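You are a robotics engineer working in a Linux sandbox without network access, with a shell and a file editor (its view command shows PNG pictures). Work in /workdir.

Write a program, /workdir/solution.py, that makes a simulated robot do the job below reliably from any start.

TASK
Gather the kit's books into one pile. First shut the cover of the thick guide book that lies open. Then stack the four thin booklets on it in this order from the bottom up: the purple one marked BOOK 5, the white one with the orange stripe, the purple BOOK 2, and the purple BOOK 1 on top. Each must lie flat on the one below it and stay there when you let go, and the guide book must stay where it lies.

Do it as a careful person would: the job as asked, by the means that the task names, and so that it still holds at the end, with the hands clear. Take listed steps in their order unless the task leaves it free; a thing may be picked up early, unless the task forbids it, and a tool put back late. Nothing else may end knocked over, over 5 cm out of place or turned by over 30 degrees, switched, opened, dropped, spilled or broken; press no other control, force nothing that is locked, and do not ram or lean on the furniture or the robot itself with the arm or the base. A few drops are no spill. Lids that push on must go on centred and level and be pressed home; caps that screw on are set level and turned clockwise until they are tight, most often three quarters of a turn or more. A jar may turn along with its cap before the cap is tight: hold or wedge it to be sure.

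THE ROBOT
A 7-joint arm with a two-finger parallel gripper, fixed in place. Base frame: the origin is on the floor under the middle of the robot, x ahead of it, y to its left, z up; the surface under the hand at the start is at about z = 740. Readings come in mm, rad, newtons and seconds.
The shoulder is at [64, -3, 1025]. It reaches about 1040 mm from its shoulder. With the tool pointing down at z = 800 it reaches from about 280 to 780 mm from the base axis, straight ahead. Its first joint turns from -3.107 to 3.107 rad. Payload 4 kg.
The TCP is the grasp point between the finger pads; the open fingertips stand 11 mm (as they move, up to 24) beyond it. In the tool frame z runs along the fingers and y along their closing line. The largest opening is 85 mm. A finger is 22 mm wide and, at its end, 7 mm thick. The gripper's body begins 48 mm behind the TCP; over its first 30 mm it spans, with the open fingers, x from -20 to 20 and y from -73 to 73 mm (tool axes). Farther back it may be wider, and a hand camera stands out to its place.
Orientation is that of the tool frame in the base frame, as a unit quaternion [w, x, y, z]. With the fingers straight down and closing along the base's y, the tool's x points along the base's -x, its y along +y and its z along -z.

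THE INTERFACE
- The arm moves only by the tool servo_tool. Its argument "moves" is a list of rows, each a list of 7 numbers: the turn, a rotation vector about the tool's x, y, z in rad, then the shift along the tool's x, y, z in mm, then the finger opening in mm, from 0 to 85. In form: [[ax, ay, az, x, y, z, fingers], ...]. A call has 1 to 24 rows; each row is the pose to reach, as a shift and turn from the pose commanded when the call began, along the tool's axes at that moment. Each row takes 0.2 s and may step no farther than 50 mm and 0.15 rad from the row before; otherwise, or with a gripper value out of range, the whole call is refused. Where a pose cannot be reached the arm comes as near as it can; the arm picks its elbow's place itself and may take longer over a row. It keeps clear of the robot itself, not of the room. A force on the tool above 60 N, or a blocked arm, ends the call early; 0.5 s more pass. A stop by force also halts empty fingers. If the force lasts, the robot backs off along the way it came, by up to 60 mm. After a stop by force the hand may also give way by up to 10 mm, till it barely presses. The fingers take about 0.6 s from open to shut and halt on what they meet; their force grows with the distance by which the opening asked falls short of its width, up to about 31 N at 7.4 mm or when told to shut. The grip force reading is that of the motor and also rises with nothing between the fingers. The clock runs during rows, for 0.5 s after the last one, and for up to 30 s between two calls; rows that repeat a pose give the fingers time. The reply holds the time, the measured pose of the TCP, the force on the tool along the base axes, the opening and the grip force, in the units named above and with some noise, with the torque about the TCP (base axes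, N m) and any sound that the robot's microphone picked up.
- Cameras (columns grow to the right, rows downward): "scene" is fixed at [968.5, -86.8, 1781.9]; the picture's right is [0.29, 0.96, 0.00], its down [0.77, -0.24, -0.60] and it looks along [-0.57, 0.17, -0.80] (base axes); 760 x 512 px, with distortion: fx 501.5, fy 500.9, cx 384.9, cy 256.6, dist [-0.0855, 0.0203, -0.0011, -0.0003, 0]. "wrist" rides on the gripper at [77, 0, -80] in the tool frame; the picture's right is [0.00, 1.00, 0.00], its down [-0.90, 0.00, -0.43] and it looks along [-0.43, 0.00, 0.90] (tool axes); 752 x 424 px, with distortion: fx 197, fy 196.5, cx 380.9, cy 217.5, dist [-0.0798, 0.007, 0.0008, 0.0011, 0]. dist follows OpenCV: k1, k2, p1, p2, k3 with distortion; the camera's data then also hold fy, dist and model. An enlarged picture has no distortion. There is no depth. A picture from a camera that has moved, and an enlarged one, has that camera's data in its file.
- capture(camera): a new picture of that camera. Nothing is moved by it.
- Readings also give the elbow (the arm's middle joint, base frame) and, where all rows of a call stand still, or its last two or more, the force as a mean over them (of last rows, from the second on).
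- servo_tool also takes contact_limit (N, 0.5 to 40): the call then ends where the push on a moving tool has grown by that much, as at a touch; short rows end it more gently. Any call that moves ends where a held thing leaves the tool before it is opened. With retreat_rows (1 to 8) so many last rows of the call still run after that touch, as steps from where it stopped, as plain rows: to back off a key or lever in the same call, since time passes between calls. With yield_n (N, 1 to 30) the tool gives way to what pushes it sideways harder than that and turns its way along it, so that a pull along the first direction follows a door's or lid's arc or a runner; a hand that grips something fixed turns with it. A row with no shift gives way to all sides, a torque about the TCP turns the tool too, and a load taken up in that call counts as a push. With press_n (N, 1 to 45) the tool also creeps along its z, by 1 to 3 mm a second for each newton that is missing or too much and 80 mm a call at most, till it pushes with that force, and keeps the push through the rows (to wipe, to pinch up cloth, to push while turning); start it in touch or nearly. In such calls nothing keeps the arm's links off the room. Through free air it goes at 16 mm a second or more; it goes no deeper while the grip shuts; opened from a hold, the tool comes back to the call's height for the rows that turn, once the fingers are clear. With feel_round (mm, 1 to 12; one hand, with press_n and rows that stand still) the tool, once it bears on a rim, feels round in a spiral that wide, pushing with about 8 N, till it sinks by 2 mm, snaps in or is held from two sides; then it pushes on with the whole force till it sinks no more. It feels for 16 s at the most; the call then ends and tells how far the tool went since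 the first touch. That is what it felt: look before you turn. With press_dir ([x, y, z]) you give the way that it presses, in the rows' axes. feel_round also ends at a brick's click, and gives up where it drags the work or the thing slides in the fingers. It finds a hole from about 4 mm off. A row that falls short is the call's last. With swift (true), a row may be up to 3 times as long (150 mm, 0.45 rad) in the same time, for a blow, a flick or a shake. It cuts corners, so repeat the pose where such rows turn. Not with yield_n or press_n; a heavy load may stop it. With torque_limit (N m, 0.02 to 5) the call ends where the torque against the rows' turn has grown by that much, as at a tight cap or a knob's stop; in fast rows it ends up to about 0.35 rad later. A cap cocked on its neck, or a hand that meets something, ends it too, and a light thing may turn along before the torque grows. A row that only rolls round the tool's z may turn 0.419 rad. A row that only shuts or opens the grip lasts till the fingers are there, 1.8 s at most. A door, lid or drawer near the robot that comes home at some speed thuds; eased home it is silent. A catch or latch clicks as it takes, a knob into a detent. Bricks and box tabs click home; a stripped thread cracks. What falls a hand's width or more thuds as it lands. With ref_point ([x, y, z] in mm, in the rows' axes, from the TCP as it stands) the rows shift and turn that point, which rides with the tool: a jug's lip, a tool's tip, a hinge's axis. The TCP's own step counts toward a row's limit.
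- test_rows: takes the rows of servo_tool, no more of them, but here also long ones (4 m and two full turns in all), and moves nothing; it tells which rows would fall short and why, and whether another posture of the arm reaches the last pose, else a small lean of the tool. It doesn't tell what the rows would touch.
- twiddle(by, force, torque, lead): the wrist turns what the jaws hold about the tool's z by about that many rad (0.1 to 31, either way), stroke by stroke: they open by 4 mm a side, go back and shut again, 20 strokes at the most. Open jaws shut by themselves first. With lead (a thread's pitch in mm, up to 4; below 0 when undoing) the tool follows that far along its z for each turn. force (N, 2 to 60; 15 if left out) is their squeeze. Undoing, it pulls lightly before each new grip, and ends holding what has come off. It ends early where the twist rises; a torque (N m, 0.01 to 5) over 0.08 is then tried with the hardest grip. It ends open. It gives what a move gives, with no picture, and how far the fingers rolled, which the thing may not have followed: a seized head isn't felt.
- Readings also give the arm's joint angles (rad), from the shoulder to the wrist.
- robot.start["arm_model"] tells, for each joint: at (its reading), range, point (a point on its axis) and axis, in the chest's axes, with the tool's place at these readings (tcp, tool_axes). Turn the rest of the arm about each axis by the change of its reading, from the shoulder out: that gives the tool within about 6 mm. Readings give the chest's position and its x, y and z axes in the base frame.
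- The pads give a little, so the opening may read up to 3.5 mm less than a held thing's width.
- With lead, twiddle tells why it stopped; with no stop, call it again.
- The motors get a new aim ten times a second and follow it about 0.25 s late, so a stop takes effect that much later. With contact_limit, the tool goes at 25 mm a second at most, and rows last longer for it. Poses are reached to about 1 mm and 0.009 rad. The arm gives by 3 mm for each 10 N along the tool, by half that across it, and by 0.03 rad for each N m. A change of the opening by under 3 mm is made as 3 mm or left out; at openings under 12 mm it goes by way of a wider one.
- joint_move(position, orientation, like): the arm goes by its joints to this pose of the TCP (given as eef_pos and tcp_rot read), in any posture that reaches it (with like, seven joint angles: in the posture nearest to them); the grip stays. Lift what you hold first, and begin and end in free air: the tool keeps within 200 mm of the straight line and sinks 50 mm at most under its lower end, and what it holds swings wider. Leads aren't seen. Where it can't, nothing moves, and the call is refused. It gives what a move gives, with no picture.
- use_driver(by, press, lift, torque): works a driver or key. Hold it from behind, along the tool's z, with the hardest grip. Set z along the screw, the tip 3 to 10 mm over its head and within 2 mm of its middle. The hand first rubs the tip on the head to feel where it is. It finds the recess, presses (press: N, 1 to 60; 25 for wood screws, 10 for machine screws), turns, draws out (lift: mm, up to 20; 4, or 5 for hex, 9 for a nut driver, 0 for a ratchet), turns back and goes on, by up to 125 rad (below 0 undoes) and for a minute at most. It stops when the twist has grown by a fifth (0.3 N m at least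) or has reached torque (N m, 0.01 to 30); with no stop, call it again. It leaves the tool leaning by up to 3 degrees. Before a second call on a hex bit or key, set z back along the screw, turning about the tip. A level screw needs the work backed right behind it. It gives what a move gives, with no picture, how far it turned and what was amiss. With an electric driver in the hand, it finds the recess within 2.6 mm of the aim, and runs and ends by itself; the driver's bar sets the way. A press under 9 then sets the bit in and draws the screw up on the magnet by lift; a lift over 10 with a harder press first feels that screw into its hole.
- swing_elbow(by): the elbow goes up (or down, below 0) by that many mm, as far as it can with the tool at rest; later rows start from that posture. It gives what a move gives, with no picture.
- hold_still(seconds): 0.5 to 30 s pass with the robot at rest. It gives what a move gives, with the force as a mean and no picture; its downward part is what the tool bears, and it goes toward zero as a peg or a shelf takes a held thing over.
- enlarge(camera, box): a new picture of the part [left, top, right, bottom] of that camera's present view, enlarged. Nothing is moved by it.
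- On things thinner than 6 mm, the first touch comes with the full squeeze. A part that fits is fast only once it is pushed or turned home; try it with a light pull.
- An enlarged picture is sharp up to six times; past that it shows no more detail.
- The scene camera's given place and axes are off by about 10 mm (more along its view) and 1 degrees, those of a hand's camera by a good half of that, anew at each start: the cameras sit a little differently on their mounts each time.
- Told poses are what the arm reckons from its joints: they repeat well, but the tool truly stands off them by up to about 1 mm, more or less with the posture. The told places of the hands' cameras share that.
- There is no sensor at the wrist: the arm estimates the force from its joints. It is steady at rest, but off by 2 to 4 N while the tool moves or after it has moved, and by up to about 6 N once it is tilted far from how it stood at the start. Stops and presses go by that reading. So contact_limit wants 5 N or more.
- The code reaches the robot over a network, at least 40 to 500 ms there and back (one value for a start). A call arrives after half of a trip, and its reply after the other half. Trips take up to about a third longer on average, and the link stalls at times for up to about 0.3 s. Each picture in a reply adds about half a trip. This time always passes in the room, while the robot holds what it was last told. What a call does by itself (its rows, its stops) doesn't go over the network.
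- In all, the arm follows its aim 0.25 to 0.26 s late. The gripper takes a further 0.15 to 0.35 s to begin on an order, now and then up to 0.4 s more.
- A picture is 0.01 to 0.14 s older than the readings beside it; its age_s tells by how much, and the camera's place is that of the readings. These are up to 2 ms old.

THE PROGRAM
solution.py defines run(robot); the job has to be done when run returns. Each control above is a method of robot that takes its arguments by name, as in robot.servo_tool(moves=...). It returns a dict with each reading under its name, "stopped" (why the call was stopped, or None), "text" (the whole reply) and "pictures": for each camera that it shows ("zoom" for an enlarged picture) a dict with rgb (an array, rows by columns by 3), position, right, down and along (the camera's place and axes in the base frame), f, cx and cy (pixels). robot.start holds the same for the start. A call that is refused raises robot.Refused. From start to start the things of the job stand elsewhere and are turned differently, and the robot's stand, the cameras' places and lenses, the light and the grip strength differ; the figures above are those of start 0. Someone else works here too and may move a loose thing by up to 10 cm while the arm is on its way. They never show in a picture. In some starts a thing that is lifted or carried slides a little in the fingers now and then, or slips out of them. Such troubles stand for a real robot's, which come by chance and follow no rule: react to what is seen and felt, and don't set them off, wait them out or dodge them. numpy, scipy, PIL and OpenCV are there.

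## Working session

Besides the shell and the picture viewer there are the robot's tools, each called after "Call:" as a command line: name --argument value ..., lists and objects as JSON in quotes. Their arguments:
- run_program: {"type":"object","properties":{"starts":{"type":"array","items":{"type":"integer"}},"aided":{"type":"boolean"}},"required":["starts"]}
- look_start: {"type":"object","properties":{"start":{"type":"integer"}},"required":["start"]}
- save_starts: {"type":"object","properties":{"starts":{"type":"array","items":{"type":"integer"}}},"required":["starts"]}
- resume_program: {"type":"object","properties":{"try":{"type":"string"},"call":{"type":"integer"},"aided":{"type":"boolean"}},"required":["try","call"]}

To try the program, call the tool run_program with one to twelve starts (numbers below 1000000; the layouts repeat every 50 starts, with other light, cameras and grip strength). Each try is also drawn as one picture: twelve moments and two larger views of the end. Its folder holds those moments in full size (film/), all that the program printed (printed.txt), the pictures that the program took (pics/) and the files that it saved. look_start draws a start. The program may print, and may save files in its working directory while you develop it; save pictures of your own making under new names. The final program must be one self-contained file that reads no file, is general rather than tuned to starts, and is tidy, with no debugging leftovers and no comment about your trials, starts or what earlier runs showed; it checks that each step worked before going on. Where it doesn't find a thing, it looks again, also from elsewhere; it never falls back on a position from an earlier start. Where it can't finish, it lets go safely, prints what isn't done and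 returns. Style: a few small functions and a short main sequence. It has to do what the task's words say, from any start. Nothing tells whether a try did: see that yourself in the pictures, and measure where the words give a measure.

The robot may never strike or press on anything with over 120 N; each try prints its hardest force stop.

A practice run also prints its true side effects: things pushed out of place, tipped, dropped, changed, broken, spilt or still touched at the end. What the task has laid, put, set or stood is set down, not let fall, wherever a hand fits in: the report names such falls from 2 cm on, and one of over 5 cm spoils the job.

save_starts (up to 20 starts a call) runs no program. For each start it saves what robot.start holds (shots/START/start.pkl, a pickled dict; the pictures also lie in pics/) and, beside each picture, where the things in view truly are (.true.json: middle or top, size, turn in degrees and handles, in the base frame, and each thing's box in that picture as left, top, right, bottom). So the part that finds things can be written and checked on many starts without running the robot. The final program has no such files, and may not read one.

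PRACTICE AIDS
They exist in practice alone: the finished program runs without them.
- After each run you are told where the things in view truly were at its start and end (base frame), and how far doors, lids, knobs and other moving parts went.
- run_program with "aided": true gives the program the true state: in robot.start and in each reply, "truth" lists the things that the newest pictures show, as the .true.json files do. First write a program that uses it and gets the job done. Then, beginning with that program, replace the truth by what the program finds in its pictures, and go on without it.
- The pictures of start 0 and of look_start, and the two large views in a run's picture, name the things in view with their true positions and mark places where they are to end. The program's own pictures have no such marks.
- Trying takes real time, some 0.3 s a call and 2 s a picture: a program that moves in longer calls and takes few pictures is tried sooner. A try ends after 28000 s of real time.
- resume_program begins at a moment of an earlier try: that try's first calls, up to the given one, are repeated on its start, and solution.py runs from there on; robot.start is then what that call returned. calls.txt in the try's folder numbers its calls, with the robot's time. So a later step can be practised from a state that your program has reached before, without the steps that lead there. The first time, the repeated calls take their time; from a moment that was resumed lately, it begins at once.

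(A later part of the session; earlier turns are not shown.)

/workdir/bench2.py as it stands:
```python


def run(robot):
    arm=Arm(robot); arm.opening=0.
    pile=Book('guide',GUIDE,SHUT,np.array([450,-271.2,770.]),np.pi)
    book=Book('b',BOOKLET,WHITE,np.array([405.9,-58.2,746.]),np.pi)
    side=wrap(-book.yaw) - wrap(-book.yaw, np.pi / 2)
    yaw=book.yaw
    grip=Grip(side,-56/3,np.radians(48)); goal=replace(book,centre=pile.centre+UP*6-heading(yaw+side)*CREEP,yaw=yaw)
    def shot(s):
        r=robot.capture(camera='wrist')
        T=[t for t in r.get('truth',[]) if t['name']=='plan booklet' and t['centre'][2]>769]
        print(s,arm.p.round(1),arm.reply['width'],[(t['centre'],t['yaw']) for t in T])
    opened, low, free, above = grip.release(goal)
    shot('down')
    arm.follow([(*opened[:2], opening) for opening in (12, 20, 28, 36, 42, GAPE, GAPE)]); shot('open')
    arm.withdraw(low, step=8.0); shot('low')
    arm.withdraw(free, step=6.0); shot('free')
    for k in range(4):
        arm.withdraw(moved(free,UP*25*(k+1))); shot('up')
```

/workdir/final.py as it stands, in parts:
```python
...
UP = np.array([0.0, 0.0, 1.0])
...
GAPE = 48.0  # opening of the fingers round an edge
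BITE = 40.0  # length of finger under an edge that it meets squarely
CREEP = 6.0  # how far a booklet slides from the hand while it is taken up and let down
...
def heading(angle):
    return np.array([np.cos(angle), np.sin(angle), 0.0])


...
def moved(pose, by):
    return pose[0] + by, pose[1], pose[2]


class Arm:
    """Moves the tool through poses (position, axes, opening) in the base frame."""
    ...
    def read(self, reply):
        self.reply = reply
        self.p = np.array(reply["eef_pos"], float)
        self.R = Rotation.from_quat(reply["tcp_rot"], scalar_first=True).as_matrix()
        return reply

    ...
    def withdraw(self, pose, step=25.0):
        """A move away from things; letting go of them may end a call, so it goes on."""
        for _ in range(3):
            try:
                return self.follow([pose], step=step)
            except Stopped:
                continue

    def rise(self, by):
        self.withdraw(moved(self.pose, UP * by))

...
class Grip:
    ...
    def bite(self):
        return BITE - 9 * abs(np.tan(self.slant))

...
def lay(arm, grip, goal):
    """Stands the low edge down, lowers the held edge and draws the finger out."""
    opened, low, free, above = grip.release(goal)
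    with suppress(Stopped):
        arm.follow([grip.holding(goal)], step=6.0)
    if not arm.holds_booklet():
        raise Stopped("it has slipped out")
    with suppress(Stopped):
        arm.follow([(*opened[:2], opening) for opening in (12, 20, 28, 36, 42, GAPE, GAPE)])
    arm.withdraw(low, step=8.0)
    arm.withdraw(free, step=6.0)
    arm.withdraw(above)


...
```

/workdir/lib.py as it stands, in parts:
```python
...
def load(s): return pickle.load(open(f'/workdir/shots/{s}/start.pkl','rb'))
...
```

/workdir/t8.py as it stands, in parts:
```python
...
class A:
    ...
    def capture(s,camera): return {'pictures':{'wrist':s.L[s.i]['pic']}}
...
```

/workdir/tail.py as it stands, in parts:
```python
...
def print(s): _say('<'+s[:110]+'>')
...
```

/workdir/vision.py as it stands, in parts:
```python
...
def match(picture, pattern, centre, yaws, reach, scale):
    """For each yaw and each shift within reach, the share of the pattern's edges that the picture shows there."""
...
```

Call:
resume_program --try "067_start320" --call 84 --aided true

```text
start 320: the program ran to its end; ended at 224 s after 15 calls; force stops 0; side effects: none; picture: runs/068_start320/film.png
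truly, at the start (base frame, mm): guide book cover middle [450.0, -480.0, 772.0], turned to 175.0 degrees (shut 0.0, open 175.0); plan booklet middle [461.0, 16.0, 743.0], turned -180.0 degrees; assembly guide book middle [450.0, -270.0, 751.0], turned 90.0 degrees; plan booklet middle [440.0, 290.0, 743.0], turned -90.0 degrees; plan booklet middle [440.0, 480.0, 743.0], turned -90.0 degrees; plan booklet middle [440.0, 670.0, 743.0], turned -90.0 degrees; short steel rod middle [616.0, 175.0, 745.0], turned -55.0 degrees; large steel nut middle [627.0, 355.0, 747.0], turned -53.0 degrees
truly, at the end (base frame, mm): guide book cover middle [450.0, -270.0, 763.0], turned to -0.0 degrees (shut 0.0, open 175.0); plan booklet middle [458.0, -270.0, 767.0], turned 90.0 degrees; assembly guide book middle [450.0, -270.0, 751.0], turned 90.0 degrees; plan booklet middle [428.0, -277.0, 773.0], turned -92.0 degrees; plan booklet middle [440.0, 480.0, 743.0], turned -90.0 degrees; plan booklet middle [440.0, 670.0, 743.0], turned -90.0 degrees; finished parts tray middle [670.0, -140.0, 754.0], turned -90.0 degrees
truly, parts that move: guide book cover turns from 0 (shut) to 175 (open) degrees: 175 at the start, -0 to 175 on the way, -0 at the end; plate cleaner spray trigger turns from 0 (shut) to 20 (open) degrees: -0 at the start, -0 to -0 on the way, -0 at the end; parts scale tare button slides from 0 (shut) to 2 (open) mm: -0 at the start, -0 to -0 on the way, -0 at the end; foot block jaw slides from 0 (shut) to 3 (open) mm: 3 at the start, 3 to 3 on the way, 3 at the end
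down [ 338.4 -283.5  847.8] 6.1 [([456.0, -274.0, 811.0], -92.0)]
open [ 339.1 -282.9  847.8] 47.9 [([452.0, -275.0, 801.0], -92.0)]
low [ 332.3 -275.   811.9] 47.9 [([449.0, -275.0, 787.0], -92.0)]
free [ 290.5 -275.3  810.8] 47.9 [([427.0, -277.0, 778.0], -92.0)]
up [ 291.4 -274.6  836.6] 47.9 [([428.0, -277.0, 773.0], -92.0)]
up [ 289.  -275.7  861.1] 47.9 [([428.0, -277.0, 773.0], -92.0)]
up [ 291.  -275.   886.5] 47.9 [([428.0, -277.0, 773.0], -92.0)]
up [ 290.4 -274.7  910.6] 47.9 [([428.0, -277.0, 773.0], -92.0)]
```

```bash
cd /workdir && sed -i 's/arm.withdraw(free, step=6.0)/arm.withdraw(free, step=24.0)/; s/range(4)/range(1)/' bench2.py && cat final.py bench2.py > solution.py; python - <<'E'
import glob,re,numpy as np
for pre in ['031','034','043','044','050','062','067']:
    X=[]
    for f in glob.glob(f'/workdir/runs/{pre}_*/printed.txt'):
        for m in re.finditer(r'lift a(-?\d+) s(-?\d+) t(-?\d+) (?:UNFOLD )?\[(-?\d+) (-?\d+) (-?\d+)',open(f).read()):
            X.append(list(map(int,m.groups())))
    X=np.array(X)
    if len(X):
        d=np.hypot(X[:,3],X[:,4]); print(pre,len(X),np.median(d),(d>20).sum(),X[d>20].tolist())
E
```

```text
031 40 8.246211251235321 0 []
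034 40 10.0 1 [[-56, 48, 0, 24, -10, -6]]
043 48 10.484184320727287 3 [[0, -48, -92, 2, 32, 2], [0, -20, -93, 8, -25, 5], [0, -5, -90, -5, -20, 0]]
044 24 8.123105625617661 3 [[91, -35, -90, 86, -20, 43], [91, -35, -90, 2, -24, 0], [0, 35, 0, 22, 4, 2]]
050 41 10.770329614269007 4 [[-37, 48, 1, 20, -2, 0], [19, -20, -92, 114, 12, 62], [-37, -35, -60, -6, -22, -4], [-19, 35, 2, 23, 2, 1]]
062 40 8.123105625617661 2 [[56, -48, -87, 4, -22, 2], [30, -48, -90, -3, -28, 0]]
067 40 6.555664084966109 2 [[-19, 48, 0, -32, -8, -3], [-19, 48, 0, -32, -7, -3]]
```

Call:
resume_program --try "067_start320" --call 84 --aided true

```text
start 320: the program ran to its end; ended at 221 s after 9 calls; force stops 0; side effects: none; picture: runs/069_start320/film.png
truly, at the start (base frame, mm): guide book cover middle [450.0, -480.0, 772.0], turned to 175.0 degrees (shut 0.0, open 175.0); plan booklet middle [461.0, 16.0, 743.0], turned -180.0 degrees; assembly guide book middle [450.0, -270.0, 751.0], turned 90.0 degrees; plan booklet middle [440.0, 290.0, 743.0], turned -90.0 degrees; plan booklet middle [440.0, 480.0, 743.0], turned -90.0 degrees; plan booklet middle [440.0, 670.0, 743.0], turned -90.0 degrees; short steel rod middle [616.0, 175.0, 745.0], turned -55.0 degrees; large steel nut middle [627.0, 355.0, 747.0], turned -53.0 degrees
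truly, at the end (base frame, mm): guide book cover middle [450.0, -270.0, 763.0], turned to -0.0 degrees (shut 0.0, open 175.0); plan booklet middle [458.0, -270.0, 767.0], turned 90.0 degrees; assembly guide book middle [450.0, -270.0, 751.0], turned 90.0 degrees; plan booklet middle [451.0, -274.0, 773.0], turned -92.0 degrees; plan booklet middle [440.0, 480.0, 743.0], turned -90.0 degrees; plan booklet middle [440.0, 670.0, 743.0], turned -90.0 degrees; finished parts tray middle [670.0, -140.0, 754.0], turned -90.0 degrees; spare nut bag middle [571.0, -602.0, 749.0], turned -90.0 degrees
truly, parts that move: guide book cover turns from 0 (shut) to 175 (open) degrees: 175 at the start, -0 to 175 on the way, -0 at the end
down [ 338.4 -283.5  847.8] 6.1 [([456.0, -274.0, 811.0], -92.0)]
open [ 339.1 -283.4  848.4] 48.2 [([452.0, -275.0, 801.0], -92.0)]
low [ 332.3 -274.4  810.9] 48.2 [([452.0, -274.0, 785.0], -92.0)]
free [ 289.8 -275.1  811.9] 48.2 [([451.0, -274.0, 773.0], -92.0)]
up [ 291.2 -274.8  836.2] 48.2 [([451.0, -274.0, 773.0], -92.0)]
```

```bash
cd /workdir && python - <<'E'
s=open('bench2.py').read()
a=s.index("    shot('down')"); 
s=s[:a]+"""    arm.opening=GAPE; shot('low')
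    arm.withdraw(free, step=STEP); shot('free')
    arm.withdraw(moved(free,UP*25)); shot('up')
STEP=24.0
"""
open('bench3.py','w').write(s)
E
cat final.py bench3.py > solution.py
```

```text
(no output)
```

Call:
resume_program --try "067_start320" --call 86 --aided true

```text
start 320: the program ran to its end; ended at 221 s after 5 calls; force stops 0; side effects: none; picture: runs/070_start320/film.png
truly, at the start (base frame, mm): guide book cover middle [450.0, -480.0, 772.0], turned to 175.0 degrees (shut 0.0, open 175.0); plan booklet middle [461.0, 16.0, 743.0], turned -180.0 degrees; assembly guide book middle [450.0, -270.0, 751.0], turned 90.0 degrees; plan booklet middle [440.0, 290.0, 743.0], turned -90.0 degrees; plan booklet middle [440.0, 480.0, 743.0], turned -90.0 degrees; plan booklet middle [440.0, 670.0, 743.0], turned -90.0 degrees; short steel rod middle [616.0, 175.0, 745.0], turned -55.0 degrees; large steel nut middle [627.0, 355.0, 747.0], turned -53.0 degrees
truly, at the end (base frame, mm): guide book cover middle [450.0, -270.0, 763.0], turned to -0.0 degrees (shut 0.0, open 175.0); plan booklet middle [458.0, -270.0, 767.0], turned 90.0 degrees; assembly guide book middle [450.0, -270.0, 751.0], turned 90.0 degrees; plan booklet middle [444.0, -275.0, 773.0], turned -92.0 degrees; plan booklet middle [440.0, 480.0, 743.0], turned -90.0 degrees; plan booklet middle [440.0, 670.0, 743.0], turned -90.0 degrees; finished parts tray middle [670.0, -140.0, 754.0], turned -90.0 degrees; spare nut bag middle [571.0, -602.0, 749.0], turned -90.0 degrees
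truly, parts that move: guide book cover turns from 0 (shut) to 175 (open) degrees: 175 at the start, -0 to 175 on the way, -0 at the end
low [ 331.8 -275.2  810.9] 49.0 [([448.0, -275.0, 787.0], -92.0)]
free [ 290.9 -274.5  811.9] 48.2 [([444.0, -275.0, 773.0], -92.0)]
up [ 290.1 -274.9  836.2] 48.2 [([444.0, -275.0, 773.0], -92.0)]
```

```bash
cd /workdir && sed -i 's/STEP=24.0/STEP=6.0/' bench3.py && cat final.py bench3.py > solution.py
```

```text
(no output)
```

Call:
resume_program --try "067_start320" --call 86 --aided true

```text
start 320: the program ran to its end; ended at 222 s after 5 calls; force stops 0; side effects: booklet is still touched; picture: runs/071_start320/film.png
truly, at the start (base frame, mm): guide book cover middle [450.0, -480.0, 772.0], turned to 175.0 degrees (shut 0.0, open 175.0); plan booklet middle [461.0, 16.0, 743.0], turned -180.0 degrees; assembly guide book middle [450.0, -270.0, 751.0], turned 90.0 degrees; plan booklet middle [440.0, 290.0, 743.0], turned -90.0 degrees; plan booklet middle [440.0, 480.0, 743.0], turned -90.0 degrees; plan booklet middle [440.0, 670.0, 743.0], turned -90.0 degrees; short steel rod middle [616.0, 175.0, 745.0], turned -55.0 degrees; large steel nut middle [627.0, 355.0, 747.0], turned -53.0 degrees
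truly, at the end (base frame, mm): guide book cover middle [450.0, -270.0, 763.0], turned to -0.0 degrees (shut 0.0, open 175.0); plan booklet middle [458.0, -270.0, 767.0], turned 90.0 degrees; assembly guide book middle [450.0, -270.0, 751.0], turned 90.0 degrees; plan booklet middle [410.0, -279.0, 797.0], turned -93.0 degrees; plan booklet middle [440.0, 480.0, 743.0], turned -90.0 degrees; plan booklet middle [440.0, 670.0, 743.0], turned -90.0 degrees; finished parts tray middle [670.0, -140.0, 754.0], turned -90.0 degrees; spare nut bag middle [571.0, -602.0, 749.0], turned -90.0 degrees
truly, parts that move: guide book cover turns from 0 (shut) to 175 (open) degrees: 175 at the start, -0 to 175 on the way, -0 at the end
low [ 331.8 -275.2  810.9] 49.0 [([448.0, -275.0, 787.0], -92.0)]
free [ 290.9 -274.   811.7] 49.0 [([408.0, -278.0, 787.0], -94.0)]
up [ 290.1 -275.1  836.2] 49.0 [([410.0, -279.0, 797.0], -93.0)]
```

```bash
cd /workdir && cp final.py final_v5.py && python - <<'E'
s=open('final.py').read()
s=s.replace("BITE = 40.0 ","BITE = 38.0 ").replace("return BITE - 9 * abs(np.tan(self.slant))","return BITE - 10 * abs(np.tan(self.slant))")
s=s.replace("    arm.withdraw(free, step=6.0)\n    arm.withdraw(above)","    arm.withdraw(free)\n    arm.withdraw(above)")
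s=s.replace('"""Stands the low edge down, lowers the held edge and draws the finger out."""','"""Stands the low edge down, lowers the held edge and draws the finger out, briskly so that the booklet stays."""')
open('final.py','w').write(s)
E
diff final.py final_v5.py; cat final.py tail.py > solution.py
```

```text
50c50
< BITE = 38.0  # length of finger under an edge that it meets squarely
---
> BITE = 40.0  # length of finger under an edge that it meets squarely
553c553
<         return BITE - 10 * abs(np.tan(self.slant))
---
>         return BITE - 9 * abs(np.tan(self.slant))
737c737
<     """Stands the low edge down, lowers the held edge and draws the finger out, briskly so that the booklet stays."""
---
>     """Stands the low edge down, lowers the held edge and draws the finger out."""
746c746
<     arm.withdraw(free)
---
>     arm.withdraw(free, step=6.0)
```

Call:
run_program --starts '[320,370,352,359,384,303,316,323,338,336]'

```text
start 320: the program ran to its end; ended at 400 s after 173 calls; force stops 0; side effects: none; picture: runs/072_start320/film.png
truly, at the start (base frame, mm): guide book cover middle [450.0, -480.0, 772.0], turned to 175.0 degrees (shut 0.0, open 175.0); plan booklet middle [461.0, 16.0, 743.0], turned -180.0 degrees; assembly guide book middle [450.0, -270.0, 751.0], turned 90.0 degrees; plan booklet middle [440.0, 290.0, 743.0], turned -90.0 degrees; plan booklet middle [440.0, 480.0, 743.0], turned -90.0 degrees; plan booklet middle [440.0, 670.0, 743.0], turned -90.0 degrees; short steel rod middle [616.0, 175.0, 745.0], turned -55.0 degrees; large steel nut middle [627.0, 355.0, 747.0], turned -53.0 degrees
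truly, at the end (base frame, mm): guide book cover middle [450.0, -270.0, 763.0], turned to -0.0 degrees (shut 0.0, open 175.0); plan booklet middle [451.0, -263.0, 767.0], turned 90.0 degrees; assembly guide book middle [450.0, -270.0, 751.0], turned 90.0 degrees; plan booklet middle [446.0, -275.0, 773.0], turned -92.0 degrees; plan booklet middle [451.0, -276.0, 778.0], turned -92.0 degrees; plan booklet middle [448.0, -272.0, 784.0], turned -91.0 degrees; finished parts tray middle [670.0, -140.0, 754.0], turned -90.0 degrees; plate cleaner spray trigger middle [800.0, -190.0, 920.0], turned to -0.0 degrees (shut 0.0, open 20.0)
truly, parts that move: guide book cover turns from 0 (shut) to 175 (open) degrees: 175 at the start, -0 to 175 on the way, -0 at the end; plate cleaner spray trigger turns from 0 (shut) to 20 (open) degrees: -0 at the start, -0 to -0 on the way, -0 at the end; parts scale tare button slides from 0 (shut) to 2 (open) mm: -0 at the start, -0 to -0 on the way, -0 at the end; foot block jaw slides from 0 (shut) to 3 (open) mm: 3 at the start, 3 to 3 on the way, 3 at the end
UNFOLD n7 edge 326.4 err[-2 -4 -9] [0 0 0] [0 0 0] 
5: [0 -2 0] slide -92 30 <BOOK 5: it has been moved> [27 -45 2] slide -118 80 [2 0 3] lift a61 s-48 t-95 [-2 2 0^] 
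t: [0 0 0] slide -36 -350 [0 0 0] lift a-19 s48 t0 [2 -4 -2^] 
2: [0 0 0] slide -36 -540 [2 2 -1] lift a-19 s48 t1 [6 -5 -2^] 
1: [2 2 0] slide -37 -730 [-4 2 -2] lift a-37 s48 t2 [-28 -10 -4^] NUDGE 34 10 4 [33 8 2^] <The guide is shut and the four booklets are stacked on it.> t399 elbow 1043 j3 2.2

start 370: the program ran to its end; ended at 437 s after 157 calls; force stops 0; side effects: none; picture: runs/072_start370/film.png
truly, at the start (base frame, mm): guide book cover middle [450.0, -480.0, 772.0], turned to 175.0 degrees (shut 0.0, open 175.0); plan booklet middle [461.0, 16.0, 743.0], turned -180.0 degrees; assembly guide book middle [450.0, -270.0, 751.0], turned 90.0 degrees; plan booklet middle [440.0, 290.0, 743.0], turned -90.0 degrees; plan booklet middle [440.0, 480.0, 743.0], turned -90.0 degrees; plan booklet middle [440.0, 670.0, 743.0], turned -90.0 degrees; short steel rod middle [616.0, 175.0, 745.0], turned -55.0 degrees; short steel rod middle [637.0, 161.0, 745.0], turned 162.0 degrees; clamp thumb screw middle [750.0, 178.0, 798.0], turned -90.0 degrees; large steel nut middle [641.0, 298.0, 747.0], turned -76.0 degrees; short steel rod middle [685.0, 183.0, 745.0], turned -5.0 degrees; large steel nut middle [633.0, 337.0, 747.0], turned -36.0 degrees; foot block jaw middle [750.0, 191.0, 770.0], slid to 3.0 (shut 0.0, open 3.0); yellow nut tray middle [655.0, 325.0, 751.0], turned -90.0 degrees; sponge middle [665.0, 15.0, 756.0]; large steel nut middle [627.0, 355.0, 747.0], turned -53.0 degrees
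truly, at the end (base frame, mm): guide book cover middle [450.0, -270.0, 763.0], turned to -0.0 degrees (shut 0.0, open 175.0); plan booklet middle [456.0, -279.0, 767.0], turned 92.0 degrees; assembly guide book middle [450.0, -270.0, 751.0], turned 90.0 degrees; plan booklet middle [452.0, -272.0, 773.0], turned -91.0 degrees; plan booklet middle [451.0, -273.0, 778.0], turned -91.0 degrees; plan booklet middle [455.0, -273.0, 784.0], turned -91.0 degrees; finished parts tray middle [670.0, -140.0, 754.0], turned -90.0 degrees; plate cleaner spray trigger middle [800.0, -190.0, 920.0], turned to -0.0 degrees (shut 0.0, open 20.0); sponge middle [665.0, 15.0, 756.0]
truly, parts that move: guide book cover turns from 0 (shut) to 175 (open) degrees: 175 at the start, -0 to 175 on the way, -0 at the end; foot block jaw slides from 0 (shut) to 3 (open) mm: 3 at the start, 3 to 3 on the way, 3 at the end; plate cleaner spray trigger turns from 0 (shut) to 20 (open) degrees: -0 at the start, -0 to -0 on the way, -0 at the end; parts scale tare button slides from 0 (shut) to 2 (open) mm: -0 at the start, -0 to -0 on the way, -0 at the end
UNFOLD ? n7 edge 329.0 err[3 3 1] [-2 0 0] [2 0 0] 
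5: [0 0 0] slide -90 30 [0 -2 0] lift a30 s-48 t-90 [5 -15 2^] 
t: [2 0 0] slide -33 -350 [0 0 0] lift a-19 s48 t0 [5 -3 0^] 
2: [0 0 0] slide -33 -540 [-2 4 -2] lift a-19 s48 t2 [5 -4 0^] 
1: [0 0 0] slide -33 -730 [4 22 -1] lift a-37 s48 t1 [10 -2 0^] <The guide is shut and the four booklets are stacked on it.> t434 elbow 1067 j3 2.2

start 352: the program ran to its end; ended at 447 s after 171 calls; force stops 0; side effects: none; picture: runs/072_start352/film.png
truly, at the start (base frame, mm): guide book cover middle [256.0, -237.0, 772.0], turned to 175.0 degrees (shut 0.0, open 175.0); plan booklet middle [468.0, 61.0, 743.0], turned 179.0 degrees; assembly guide book middle [466.0, -242.0, 751.0], turned -1.0 degrees; plan booklet middle [490.0, 340.0, 743.0], turned -90.0 degrees; plan booklet middle [490.0, 530.0, 743.0], turned -90.0 degrees; plan booklet middle [490.0, 720.0, 743.0], turned -90.0 degrees
truly, at the end (base frame, mm): guide book cover middle [466.0, -243.0, 763.0], turned to -0.0 degrees (shut 0.0, open 175.0); plan booklet middle [466.0, -239.0, 767.0], turned 91.0 degrees; assembly guide book middle [466.0, -243.0, 751.0], turned -1.0 degrees; plan booklet middle [461.0, -242.0, 773.0], turned 179.0 degrees; plan booklet middle [465.0, -254.0, 778.0], turned 179.0 degrees; plan booklet middle [463.0, -241.0, 784.0], turned 179.0 degrees; finished parts tray middle [720.0, -90.0, 754.0], turned -90.0 degrees; plate cleaner spray trigger middle [850.0, -140.0, 920.0], turned to -0.0 degrees (shut 0.0, open 20.0)
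truly, parts that move: guide book cover turns from 0 (shut) to 175 (open) degrees: 175 at the start, -0 to 175 on the way, -0 at the end; plate cleaner spray trigger turns from 0 (shut) to 20 (open) degrees: -0 at the start, -0 to -0 on the way, -0 at the end; foot block jaw slides from 0 (shut) to 3 (open) mm: 3 at the start, 3 to 3 on the way, 3 at the end; parts scale tare button slides from 0 (shut) to 2 (open) mm: -0 at the start, -0 to -0 on the way, -0 at the end
UNFOLD n7 edge 379.0 err[ 4 -1 -8] [-2 2 -1] <cover: it has been moved> [0 0 0] [-2 -2 0] 
5: [0 0 0] slide -44 -10 [0 -2 -3] lift a0 s-48 t-87 [2 -2 1^] 
t: [-2 -2 0] slide -32 -160 [6 22 8] lift a37 s-20 t-100 [-4 -4 1^] 
2: [0 -4 0] slide -33 -270 [-2 4 7] lift a0 s-20 t-98 [0 -16 0^] 
1: [0 -2 0] slide -33 -540 [12 70 0] slide -12 10 [2 -2 -2] lift a0 s-5 t-89 [-2 -4 1^] <The guide is shut and the four booklets are stacked on it.> t445 elbow 1091 j3 1.6

start 359: the program ran to its end; ended at 396 s after 159 calls; force stops 0; side effects: none; picture: runs/072_start359/film.png
truly, at the start (base frame, mm): guide book cover middle [500.0, -530.0, 772.0], turned to 175.0 degrees (shut 0.0, open 175.0); plan booklet middle [478.0, -14.0, 743.0], turned 179.0 degrees; assembly guide book middle [500.0, -320.0, 751.0], turned 90.0 degrees; plan booklet middle [490.0, 240.0, 743.0], turned -90.0 degrees; plan booklet middle [490.0, 430.0, 743.0], turned -90.0 degrees; plan booklet middle [490.0, 620.0, 743.0], turned -90.0 degrees
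truly, at the end (base frame, mm): guide book cover middle [500.0, -320.0, 763.0], turned to -0.0 degrees (shut 0.0, open 175.0); plan booklet middle [505.0, -328.0, 767.0], turned 91.0 degrees; assembly guide book middle [500.0, -320.0, 751.0], turned 90.0 degrees; plan booklet middle [502.0, -323.0, 773.0], turned -89.0 degrees; plan booklet middle [493.0, -326.0, 778.0], turned -96.0 degrees; plan booklet middle [506.0, -320.0, 784.0], turned -90.0 degrees; finished parts tray middle [720.0, -190.0, 754.0], turned -90.0 degrees; sponge middle [715.0, -35.0, 756.0]
truly, parts that move: guide book cover turns from 0 (shut) to 175 (open) degrees: 175 at the start, -0 to 175 on the way, -0 at the end; plate cleaner spray trigger turns from 0 (shut) to 20 (open) degrees: -0 at the start, -0 to -0 on the way, -0 at the end; inner tension plunger slides from 0 (shut) to 2 (open) mm: 0 at the start, 0 to 0 on the way, 0 at the end; parts scale tare button slides from 0 (shut) to 2 (open) mm: -0 at the start, -0 to -0 on the way, -0 at the end
UNFOLD n7 edge 380.5 err[-6  1  3] [-2 0 0] [2 0 0] 
5: [0 0 0] slide -56 20 [4 -2 0] lift a30 s-48 t-89 [4 -14 2^] 
t: [2 0 0] slide -32 -350 [-2 0 1] lift a0 s35 t-1 [5 -2 1^] 
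2: [2 0 0] slide -32 -540 [0 2 0] lift a-19 s35 t0 [-2 -4 -6^] 
1: [0 0 0] slide -30 -730 [4 4 4] lift a0 s35 t-4 [12 2 0^] <The guide is shut and the four booklets are stacked on it.> t394 elbow 1012 j3 1.7

start 384: the program ran to its end; ended at 399 s after 172 calls; force stops 1, the hardest at 60 N; side effects: none; picture: runs/072_start384/film.png
truly, at the start (base frame, mm): guide book cover middle [400.0, -430.0, 772.0], turned to 175.0 degrees (shut 0.0, open 175.0); plan booklet middle [390.0, 40.0, 743.0], turned -90.0 degrees; assembly guide book middle [400.0, -220.0, 751.0], turned 90.0 degrees; plan booklet middle [374.0, 289.0, 743.0], turned 3.0 degrees; plan booklet middle [390.0, 530.0, 743.0], turned -90.0 degrees; plan booklet middle [390.0, 720.0, 743.0], turned -90.0 degrees
truly, at the end (base frame, mm): guide book cover middle [401.0, -220.0, 763.0], turned to -0.0 degrees (shut 0.0, open 175.0); plan booklet middle [397.0, -227.0, 767.0], turned -90.0 degrees; assembly guide book middle [401.0, -220.0, 751.0], turned 90.0 degrees; plan booklet middle [414.0, -222.0, 773.0], turned -89.0 degrees; plan booklet middle [403.0, -226.0, 778.0], turned -92.0 degrees; plan booklet middle [399.0, -219.0, 784.0], turned 178.0 degrees; finished parts tray middle [620.0, -90.0, 754.0], turned -90.0 degrees; plate cleaner spray trigger middle [750.0, -140.0, 920.0], turned to -0.0 degrees (shut 0.0, open 20.0); sponge middle [615.0, 65.0, 756.0]
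truly, parts that move: guide book cover turns from 0 (shut) to 175 (open) degrees: 175 at the start, -0 to 175 on the way, -0 at the end; plate cleaner spray trigger turns from 0 (shut) to 20 (open) degrees: -0 at the start, -0 to -0 on the way, -0 at the end; parts scale tare button slides from 0 (shut) to 2 (open) mm: -0 at the start, -0 to -0 on the way, -0 at the end; foot block jaw slides from 0 (shut) to 3 (open) mm: 3 at the start, 3 to 3 on the way, 3 at the end
UNFOLD n7 edge 280.7 err[-1 -2  1] [0 0 0] [0 0 0] 
5: [0 0 0] slide -31 -50 [2 2 -1] lift a-56 s48 t1 [3 -0 0^] 
t: [-2 0 0] slide -50 0 [0 0 0] lift a0 s-48 t-92 [2 -6 0^] 
2: [0 -2 0] slide -31 -540 <BOOK 2: stopped in row 18: the force on the tool passed its limit at 60 N (the readings are from after the sto> ? [-30 -340 0++] slide -2 -190 [0 2 -0] lift a-56 s48 t0 [8 -6 -2^] 
1: [0 -2 0] slide -31 -730 [0 85 -2] lift a0 s-48 t-88 [-2 -4 -2^] <The guide is shut and the four booklets are stacked on it.> t398 elbow 1081 j3 1.2

start 303: the program ran to its end; ended at 405 s after 167 calls; force stops 0; side effects: none; picture: runs/072_start303/film.png
truly, at the start (base frame, mm): guide book cover middle [450.0, -480.0, 772.0], turned to 175.0 degrees (shut 0.0, open 175.0); plan booklet middle [469.0, 0.0, 743.0], turned -165.0 degrees; assembly guide book middle [450.0, -270.0, 751.0], turned 90.0 degrees; plan booklet middle [440.0, 290.0, 743.0], turned -90.0 degrees; plan booklet middle [440.0, 480.0, 743.0], turned -90.0 degrees; plan booklet middle [440.0, 670.0, 743.0], turned -90.0 degrees
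truly, at the end (base frame, mm): guide book cover middle [450.0, -270.0, 763.0], turned to -0.0 degrees (shut 0.0, open 175.0); plan booklet middle [457.0, -272.0, 767.0], turned 91.0 degrees; assembly guide book middle [450.0, -270.0, 751.0], turned 90.0 degrees; plan booklet middle [451.0, -272.0, 773.0], turned -91.0 degrees; plan booklet middle [450.0, -271.0, 778.0], turned -91.0 degrees; plan booklet middle [447.0, -275.0, 784.0], turned -91.0 degrees; finished parts tray middle [670.0, -140.0, 754.0], turned -90.0 degrees; plate cleaner spray trigger middle [800.0, -190.0, 920.0], turned to -0.0 degrees (shut 0.0, open 20.0); sponge middle [665.0, 15.0, 756.0]
truly, parts that move: guide book cover turns from 0 (shut) to 175 (open) degrees: 175 at the start, -0 to 175 on the way, -0 at the end; plate cleaner spray trigger turns from 0 (shut) to 20 (open) degrees: -0 at the start, -0 to -0 on the way, -0 at the end; parts scale tare button slides from 0 (shut) to 2 (open) mm: -0 at the start, -0 to -0 on the way, -0 at the end; foot block jaw slides from 0 (shut) to 3 (open) mm: 3 at the start, 3 to 3 on the way, 3 at the end
UNFOLD ? n7 edge 331.1 err[  4  13 -10] [0 -2 0] [0 0 0] 
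5: [2 0 0] NUDGE -97 -0 -15 [-97 0 -12] slide 1 50 [2 -3 0] lift a30 s-48 t-93 [5 -8 2^] 
t: [0 0 0] slide -32 -350 [-2 6 10] lift a-19 s35 t-10 [5 -2 -1^] 
2: [0 0 0] slide -32 -540 [0 0 0] lift a-19 s48 t0 [5 -0 -1^] 
1: [0 0 0] slide -32 -730 [2 2 6] lift a0 s48 t-6 [2 -5 0^] <The guide is shut and the four booklets are stacked on it.> t404 elbow 1072 j3 2.1

start 316: the program ran to its end; ended at 433 s after 175 calls; force stops 0; side effects: none; picture: runs/072_start316/film.png
truly, at the start (base frame, mm): guide book cover middle [450.0, -430.0, 772.0], turned to 175.0 degrees (shut 0.0, open 175.0); plan booklet middle [440.0, 40.0, 743.0], turned -90.0 degrees; assembly guide book middle [450.0, -220.0, 751.0], turned 90.0 degrees; plan booklet middle [481.0, 296.0, 743.0], turned 176.0 degrees; plan booklet middle [440.0, 530.0, 743.0], turned -90.0 degrees; plan booklet middle [440.0, 720.0, 743.0], turned -90.0 degrees
truly, at the end (base frame, mm): guide book cover middle [450.0, -220.0, 763.0], turned to -0.0 degrees (shut 0.0, open 175.0); plan booklet middle [436.0, -225.0, 767.0], turned -90.0 degrees; assembly guide book middle [450.0, -220.0, 751.0], turned 90.0 degrees; plan booklet middle [452.0, -217.0, 773.0], turned 91.0 degrees; plan booklet middle [451.0, -221.0, 778.0], turned -91.0 degrees; plan booklet middle [448.0, -221.0, 784.0], turned -91.0 degrees; finished parts tray middle [670.0, -90.0, 754.0], turned -90.0 degrees; sponge middle [665.0, 65.0, 756.0]
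truly, parts that move: guide book cover turns from 0 (shut) to 175 (open) degrees: 175 at the start, -0 to 175 on the way, -0 at the end; plate cleaner spray trigger turns from 0 (shut) to 20 (open) degrees: -0 at the start, -0 to -0 on the way, -0 at the end; parts scale tare button slides from 0 (shut) to 2 (open) mm: -0 at the start, -0 to -0 on the way, -0 at the end
UNFOLD ? n7 edge 329.1 err[ 1 -7  2] [0 0 0] [0 0 0] 
5: [0 0 0] slide -33 -50 [0 -2 1] lift a-56 s48 t-1 [-7 -2 -2^] 
t: [2 0 0] slide -110 -200 [-2 4 0] lift a0 s-35 t-86 [2 -3 1^] 
2: [2 0 0] slide -33 -540 [0 0 -1] lift a-56 s48 t1 [-20 -6 -2^] NUDGE 26 6 2 [25 5 2^] 
1: [0 0 0] slide -33 -730 [2 18 -3] slide 1 -10 [0 0 2] lift a-56 s48 t1 [3 -2 -1^] <The guide is shut and the four booklets are stacked on it.> t431 elbow 1095 j3 1.1

start 323: the program ran to its end; ended at 421 s after 158 calls; force stops 0; side effects: none; picture: runs/072_start323/film.png
truly, at the start (base frame, mm): guide book cover middle [450.0, -430.0, 772.0], turned to 175.0 degrees (shut 0.0, open 175.0); plan booklet middle [440.0, 40.0, 743.0], turned -90.0 degrees; assembly guide book middle [450.0, -220.0, 751.0], turned 90.0 degrees; plan booklet middle [451.0, 280.0, 743.0], turned -84.0 degrees; plan booklet middle [440.0, 530.0, 743.0], turned -90.0 degrees; plan booklet middle [440.0, 720.0, 743.0], turned -90.0 degrees
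truly, at the end (base frame, mm): guide book cover middle [451.0, -220.0, 763.0], turned to -0.0 degrees (shut 0.0, open 175.0); plan booklet middle [460.0, -222.0, 767.0], turned -91.0 degrees; assembly guide book middle [451.0, -220.0, 751.0], turned 90.0 degrees; plan booklet middle [451.0, -221.0, 773.0], turned -91.0 degrees; plan booklet middle [450.0, -224.0, 778.0], turned -91.0 degrees; plan booklet middle [449.0, -222.0, 784.0], turned -91.0 degrees; finished parts tray middle [670.0, -90.0, 754.0], turned -90.0 degrees; plate cleaner spray trigger middle [800.0, -140.0, 920.0], turned to -0.0 degrees (shut 0.0, open 20.0); sponge middle [665.0, 65.0, 756.0]
truly, parts that move: guide book cover turns from 0 (shut) to 175 (open) degrees: 175 at the start, -0 to 175 on the way, -0 at the end; plate cleaner spray trigger turns from 0 (shut) to 20 (open) degrees: -0 at the start, -0 to -0 on the way, -0 at the end; foot block jaw slides from 0 (shut) to 3 (open) mm: 3 at the start, 3 to 3 on the way, 3 at the end; parts scale tare button slides from 0 (shut) to 2 (open) mm: -0 at the start, -0 to -0 on the way, -0 at the end; orange pulley bearing slides from 0 (shut) to 6 (open) mm: 0 at the start, 0 to 0 on the way, 0 at the end
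UNFOLD ? n7 edge 331.0 err[ 5 -5  0] [-2 2 0] [2 2 0] 
5: [0 -2 0] slide -31 -50 [0 0 0] lift a-56 s48 t0 [15 -2 0^] 
t: [0 0 0] slide -46 -270 [2 2 0] lift a-56 s48 t-7 [3 -2 0^] 
2: [0 2 0] slide -31 -540 [-2 6 0] lift a-56 s48 t0 [5 -4 0^] 
1: [0 0 0] slide -31 -730 [2 2 -1] lift a-56 s48 t1 [5 -2 0^] <The guide is shut and the four booklets are stacked on it.> t419 elbow 1128 j3 2.0

start 338: the program ran to its end; ended at 427 s after 157 calls; force stops 0; side effects: none; picture: runs/072_start338/film.png
truly, at the start (base frame, mm): guide book cover middle [450.0, -530.0, 772.0], turned to 175.0 degrees (shut 0.0, open 175.0); plan booklet middle [440.0, -60.0, 743.0], turned -90.0 degrees; assembly guide book middle [450.0, -320.0, 751.0], turned 90.0 degrees; plan booklet middle [434.0, 212.0, 743.0], turned 84.0 degrees; plan booklet middle [440.0, 430.0, 743.0], turned -90.0 degrees; plan booklet middle [440.0, 620.0, 743.0], turned -90.0 degrees
truly, at the end (base frame, mm): guide book cover middle [450.0, -320.0, 763.0], turned to -0.0 degrees (shut 0.0, open 175.0); plan booklet middle [450.0, -321.0, 767.0], turned -91.0 degrees; assembly guide book middle [450.0, -320.0, 751.0], turned 90.0 degrees; plan booklet middle [446.0, -324.0, 773.0], turned 89.0 degrees; plan booklet middle [450.0, -324.0, 778.0], turned -91.0 degrees; plan booklet middle [448.0, -326.0, 784.0], turned -91.0 degrees; finished parts tray middle [670.0, -190.0, 754.0], turned -90.0 degrees; sponge middle [665.0, -35.0, 756.0]
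truly, parts that move: guide book cover turns from 0 (shut) to 175 (open) degrees: 175 at the start, -0 to 175 on the way, -0 at the end; plate cleaner spray trigger turns from 0 (shut) to 20 (open) degrees: -0 at the start, -0 to -0 on the way, -0 at the end; parts scale tare button slides from 0 (shut) to 2 (open) mm: -0 at the start, -0 to -0 on the way, -0 at the end; inner tension plunger slides from 0 (shut) to 2 (open) mm: 0 at the start, 0 to 0 on the way, 0 at the end
UNFOLD n7 edge 331.4 err[ 1 -4 -6] [0 0 0] [0 0 0] 
5: [0 -2 0] slide -32 -50 [0 -2 0] lift a-19 s35 t0 [3 0 -1^] 
t: [-2 0 -0] slide -24 -310 [2 5 0] lift a-19 s48 t5 [2 -4 -1^] 
2: [-2 0 0] slide -31 -540 [0 2 -2] lift a-19 s35 t2 [5 -4 -1^] 
1: [0 -2 0] slide -31 -730 [3 4 3] lift a0 s35 t-3 [4 -5 -1^] <The guide is shut and the four booklets are stacked on it.> t424 elbow 1124 j3 2.1

start 336: the program ran to its end; ended at 430 s after 184 calls; force stops 0; side effects: none; picture: runs/072_start336/film.png
truly, at the start (base frame, mm): guide book cover middle [400.0, -480.0, 772.0], turned to 175.0 degrees (shut 0.0, open 175.0); plan booklet middle [386.0, 2.0, 743.0], turned 73.0 degrees; assembly guide book middle [400.0, -270.0, 751.0], turned 90.0 degrees; plan booklet middle [390.0, 290.0, 743.0], turned -90.0 degrees; plan booklet middle [390.0, 480.0, 743.0], turned -90.0 degrees; plan booklet middle [390.0, 670.0, 743.0], turned -90.0 degrees
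truly, at the end (base frame, mm): guide book cover middle [400.0, -270.0, 763.0], turned to -0.0 degrees (shut 0.0, open 175.0); plan booklet middle [400.0, -270.0, 767.0], turned 90.0 degrees; assembly guide book middle [400.0, -270.0, 751.0], turned 90.0 degrees; plan booklet middle [400.0, -271.0, 773.0], turned -91.0 degrees; plan booklet middle [393.0, -273.0, 778.0], turned -90.0 degrees; plan booklet middle [401.0, -272.0, 784.0], turned -90.0 degrees; finished parts tray middle [620.0, -140.0, 754.0], turned -90.0 degrees; plate cleaner spray trigger middle [750.0, -190.0, 920.0], turned to -0.0 degrees (shut 0.0, open 20.0); sponge middle [615.0, 15.0, 756.0]
truly, parts that move: guide book cover turns from 0 (shut) to 175 (open) degrees: 175 at the start, -0 to 175 on the way, -0 at the end; plate cleaner spray trigger turns from 0 (shut) to 20 (open) degrees: -0 at the start, -0 to -0 on the way, -0 at the end; parts scale tare button slides from 0 (shut) to 2 (open) mm: -0 at the start, -0 to -0 on the way, -0 at the end
UNFOLD ? n7 edge 282.1 err[-5  3  5] [0 -2 0] [0 0 0] 
5: [2 -0 0] NUDGE -28 -0 17 [-26 -4 7] NUDGE -1 -0 10 [0 0 5] slide 3 -50 [-2 0 0] lift a-56 s48 t4 [6 0 0^] 
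t: [2 2 0] slide -31 -350 [0 12 -0] lift a-37 s48 t0 [-12 -7 -2^] NUDGE 18 7 2 [16 7 1^] 
2: [2 0 0] slide -31 -540 [-2 0 -2] lift a-37 s48 t2 [-2 -4 0^] 
1: [2 2 0] slide -31 -730 [-2 4 0] lift a-37 s48 t0 [6 -2 0^] <The guide is shut and the four booklets are stacked on it.> t428 elbow 1109 j3 1.9
```

```bash
cd /workdir && ls runs | tail -3 && diff final.py final_v5.py | head; python - <<'E'
import pickle, glob, numpy as np
np.set_printoptions(precision=1,suppress=True,linewidth=220)
for f in sorted(glob.glob('runs/*/joints.pkl')):
    try: J=pickle.load(open(f,'rb'))
    except Exception as e: continue
    for i,j in enumerate(J):
        if j[6] and 'limit at' in j[6]:
            print(f)
            for k in range(i-1,i+1):
                j=J[k]; print('  ',k,j[0],round(j[1],1),j[2],np.array(j[4]),(j[6] or '')[:60])
E
grep -l "limit at" runs/*/printed.txt
```

```text
072_start359
072_start370
072_start384
50c50
< BITE = 38.0  # length of finger under an edge that it meets squarely
---
> BITE = 40.0  # length of finger under an edge that it meets squarely
553c553
<         return BITE - 10 * abs(np.tan(self.slant))
---
>         return BITE - 9 * abs(np.tan(self.slant))
737c737
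<     """Stands the low edge down, lowers the held edge and draws the finger out, briskly so that the booklet stays."""
runs/034_start30/joints.pkl
   72 touch_down<drag 282.2 [391.4 431.7 770.4] [ 0.6  1.  -0.7  1.5  0.7  0.9 -0.5] stopped in row 6: the force on the tool changed by as much a
   73 drag<slide 286.4 [367.4  85.9 770.1] [-0.2  0.7 -0.6  2.3  0.9  0.5 -0.2] stopped in row 15: the force on the tool passed its limit at
runs/067_start329/joints.pkl
   52 touch_down<feel_top 202.8 [431.1 -78.3 769.9] [-0.   0.6  0.2  2.1 -0.3  0.5  0.3] stopped in row 6: the force on the tool changed by as much a
   53 drag<slide 205.7 [ 424.3 -124.6  769.9] [-0.2  0.6  0.2  2.1 -0.3  0.5  0.4] stopped in row 9: the force on the tool passed its limit at 
runs/072_start384/joints.pkl
   68 touch_down<feel_top 247.0 [390.4 529.  769.5] [ 1.1  1.   0.1  1.1 -0.1  1.   0.1] stopped in row 6: the force on the tool changed by as much a
   69 drag<slide 251.6 [358.2  64.6 763.9] [ 0.2  0.6 -0.   2.3  0.1  0.2  0.8] stopped in row 18: the force on the tool passed its limit at
runs/014_start0/printed.txt
runs/018_start0/printed.txt
runs/019_start17/printed.txt
runs/033_start30/printed.txt
runs/034_start30/printed.txt
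runs/067_start329/printed.txt
runs/072_start384/printed.txt
```

```bash
cd /workdir && python - <<'E'
import pickle, numpy as np
np.set_printoptions(precision=1,suppress=True,linewidth=220)
for r,t in (('072_start384',251.6),('034_start30',286.4),('067_start329',205.7)):
    L,_=pickle.load(open(f'runs/{r}/log.pkl','rb'))
    print(r)
    for e in L:
        if 'found' in e and abs(e['t']-t)<45: print('  ',round(e['t'],1), e['found']['name'], e['found']['centre'].round(1), round(np.degrees(e['found']['yaw']),1))
E
grep -n "" runs/072_start384/calls.txt | awk '$2>240 && $2<256' | cut -c1-200
python - <<'E'
import glob,re,numpy as np
# where did slides fall short?
import pickle
out=[]
for f in sorted(glob.glob('/workdir/runs/0[3-7]*/log.pkl')):
    try: txt=open(f.replace('log.pkl','printed.txt')).read()
    except: continue
    for m in re.finditer(r'slideR? (-?\d+) (-?\d+) \[(-?\d+) (-?\d+) (-?\d+)',txt):
        v=list(map(int,m.groups()))
        out.append(v)
out=np.array(out); print(len(out),(abs(out[:,3])>50).sum()); print(out[abs(out[:,3])>50].tolist())
E
```

```text
072_start384
   232.5 white booklet [ 402.  -221.3  776. ] -180.0
   238.8 BOOK 2 [390.  528.6 746. ] -180.0
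   264.9 BOOK 2 [360.  188.6 746. ] -179.5
   280.5 BOOK 2 [358.3   0.1 746. ] -180.0
034_start30
   266.4 white booklet [ 397.5 -322.5  776. ] -180.0
   273.2 BOOK 2 [391.5 431.5 746. ] -180.0
   300.9 BOOK 2 [370.  85. 746.] 179.0
   317.9 BOOK 2 [ 366.7 -103.5  746. ] 178.0
067_start329
   174.8 BOOK 5 [ 500.6 -567.   770. ] 168.0
   180.6 white booklet [483.5 -12.7 746. ] 97.0
   195.6 white booklet [430.7 -77.7 746. ] 94.0
   209.1 white booklet [ 422.2 -119.2  746. ] 94.5
96:96 240.6 s enlarge
97:97 244.1 s servo_tool
98:98 245.2 s servo_tool
99:99 247.0 s servo_tool
100:100 247.1 s capture
101:101 251.6 s servo_tool
102:102 253.1 s servo_tool
399 28
[[-26, -710, 4, 208, 6], [-29, -730, 5, 254, 7], [-29, -730, 2, 238, 0], [-28, -450, 2, 108, 0], [-28, -640, 4, 187, -1], [-28, -540, -2, 202, 0], [-28, -730, 2, 208, 0], [-1, -600, 0, 155, 0], [-30, -730, 8, 264, -5], [-25, -540, 2, 196, 0], [-25, -730, -2, 205, 0], [2, -210, 2, 202, 0], [-2, -200, 2, 200, 0], [-2, -200, 2, 152, 0], [-32, -730, 5, 277, -5], [-30, -350, 3, 198, 0], [-31, -730, 0, 216, 0], [-26, -260, 6, 92, 0], [-29, -730, 3, 198, 0], [-3, -200, 0, 200, 0], [-28, -350, 2, 200, 0], [-58, -240, 13, 120, -5], [-12, -120, 6, 126, -2], [-29, -410, 12, 65, 0], [-32, -350, 4, 52, 7], [-63, -240, 10, 175, -3], [-33, -540, 12, 70, 0], [-31, -730, 0, 85, -2]]
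```

```bash
cd /workdir && cat > bench4.py <<'E'


def run(robot):
    arm=Arm(robot); arm.opening=GAPE
    def shot(s):
        r=robot.capture(camera='wrist')
        T=sorted([t for t in r.get('truth',[]) if t['name']=='plan booklet'],key=lambda t:-t['centre'][2])[:1]
        print(s,arm.p.round(1),[(t['centre'],t['yaw']) for t in T])
    shot('low')
    arm.withdraw(moved(arm.pose,-heading(0)*39), step=49.0); shot('free')
    arm.rise(25); shot('up')
E
cat final.py bench4.py > solution.py
python - <<'E'
import pickle,re
for r in ('072_start320','072_start316','072_start336'):
    J=pickle.load(open(f'runs/{r}/joints.pkl','rb'))
    calls=[l.split() for l in open(f'runs/{r}/calls.txt') if re.match(r'\d+ ',l)]
    W=[j for j in J if j[0].startswith('withdraw<lay')][::3]
    print(r,[[c[0] for c in calls if float(c[1])<=j[1]+0.05][-1] for j in W])
E
```

```text
072_start320 ['65', '94', '124', '156']
072_start316 ['58', '87', '117', '167']
072_start336 ['76', '105', '143', '176']
```

Call:
resume_program --try "072_start320" --call 156 --aided true

```text
start 320: the program ran to its end; ended at 377 s after 5 calls; force stops 0; side effects: none; picture: runs/073_start320/film.png
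truly, at the start (base frame, mm): guide book cover middle [450.0, -480.0, 772.0], turned to 175.0 degrees (shut 0.0, open 175.0); plan booklet middle [461.0, 16.0, 743.0], turned -180.0 degrees; assembly guide book middle [450.0, -270.0, 751.0], turned 90.0 degrees; plan booklet middle [440.0, 290.0, 743.0], turned -90.0 degrees; plan booklet middle [440.0, 480.0, 743.0], turned -90.0 degrees; plan booklet middle [440.0, 670.0, 743.0], turned -90.0 degrees; short steel rod middle [616.0, 175.0, 745.0], turned -55.0 degrees; large steel nut middle [627.0, 355.0, 747.0], turned -53.0 degrees
truly, at the end (base frame, mm): guide book cover middle [450.0, -270.0, 763.0], turned to -0.0 degrees (shut 0.0, open 175.0); plan booklet middle [451.0, -263.0, 767.0], turned 90.0 degrees; assembly guide book middle [450.0, -270.0, 751.0], turned 90.0 degrees; plan booklet middle [445.0, -275.0, 773.0], turned -92.0 degrees; plan booklet middle [450.0, -276.0, 778.0], turned -92.0 degrees; plan booklet middle [437.0, -275.0, 784.0], turned -92.0 degrees; finished parts tray middle [670.0, -140.0, 754.0], turned -90.0 degrees; spare nut bag middle [571.0, -602.0, 749.0], turned -90.0 degrees
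truly, parts that move: guide book cover turns from 0 (shut) to 175 (open) degrees: 175 at the start, -0 to 175 on the way, -0 at the end; plate cleaner spray trigger turns from 0 (shut) to 20 (open) degrees: -0 at the start, -0 to -0 on the way, -0 at the end; parts scale tare button slides from 0 (shut) to 2 (open) mm: -0 at the start, -0 to -0 on the way, -0 at the end; foot block jaw slides from 0 (shut) to 3 (open) mm: 3 at the start, 3 to 3 on the way, 3 at the end
low [ 328.6 -297.2  822.7] [([445.0, -274.0, 798.0], -91.0)]
free [ 289.7 -296.8  823.3] [([437.0, -275.0, 784.0], -92.0)]
up [ 289.6 -296.7  848.4] [([437.0, -275.0, 784.0], -92.0)]
```

Call:
resume_program --try "072_start316" --call 117 --aided true

```text
start 316: the program ran to its end; ended at 310 s after 5 calls; force stops 0; side effects: none; picture: runs/074_start316/film.png
truly, at the start (base frame, mm): guide book cover middle [450.0, -430.0, 772.0], turned to 175.0 degrees (shut 0.0, open 175.0); plan booklet middle [440.0, 40.0, 743.0], turned -90.0 degrees; assembly guide book middle [450.0, -220.0, 751.0], turned 90.0 degrees; plan booklet middle [481.0, 296.0, 743.0], turned 176.0 degrees; plan booklet middle [440.0, 530.0, 743.0], turned -90.0 degrees; plan booklet middle [440.0, 720.0, 743.0], turned -90.0 degrees
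truly, at the end (base frame, mm): guide book cover middle [450.0, -220.0, 763.0], turned to -0.0 degrees (shut 0.0, open 175.0); plan booklet middle [436.0, -225.0, 767.0], turned -90.0 degrees; assembly guide book middle [450.0, -220.0, 751.0], turned 90.0 degrees; plan booklet middle [452.0, -217.0, 773.0], turned 91.0 degrees; plan booklet middle [443.0, -222.0, 778.0], turned -91.0 degrees; plan booklet middle [440.0, 720.0, 743.0], turned -90.0 degrees; spare nut bag middle [571.0, -552.0, 749.0], turned -90.0 degrees; finished parts tray middle [670.0, -90.0, 754.0], turned -90.0 degrees
truly, parts that move: guide book cover turns from 0 (shut) to 175 (open) degrees: 175 at the start, -0 to 175 on the way, -0 at the end; plate cleaner spray trigger turns from 0 (shut) to 20 (open) degrees: -0 at the start, -0 to -0 on the way, -0 at the end; parts scale tare button slides from 0 (shut) to 2 (open) mm: -0 at the start, -0 to -0 on the way, -0 at the end
low [ 329.6 -264.7  816.6] [([445.0, -221.0, 793.0], -91.0)]
free [ 291.  -263.9  817.1] [([443.0, -222.0, 778.0], -91.0)]
up [ 291.  -264.2  842.6] [([443.0, -222.0, 778.0], -91.0)]
```

```bash
cd /workdir && cp final.py final_v6.py && sed -i 's/^    arm.withdraw(free)$/    arm.withdraw(free, step=49.5)/' final.py && diff final.py final_v6.py; cat final.py tail.py > solution.py
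```

```text
746c746
<     arm.withdraw(free, step=49.5)
---
>     arm.withdraw(free)
```

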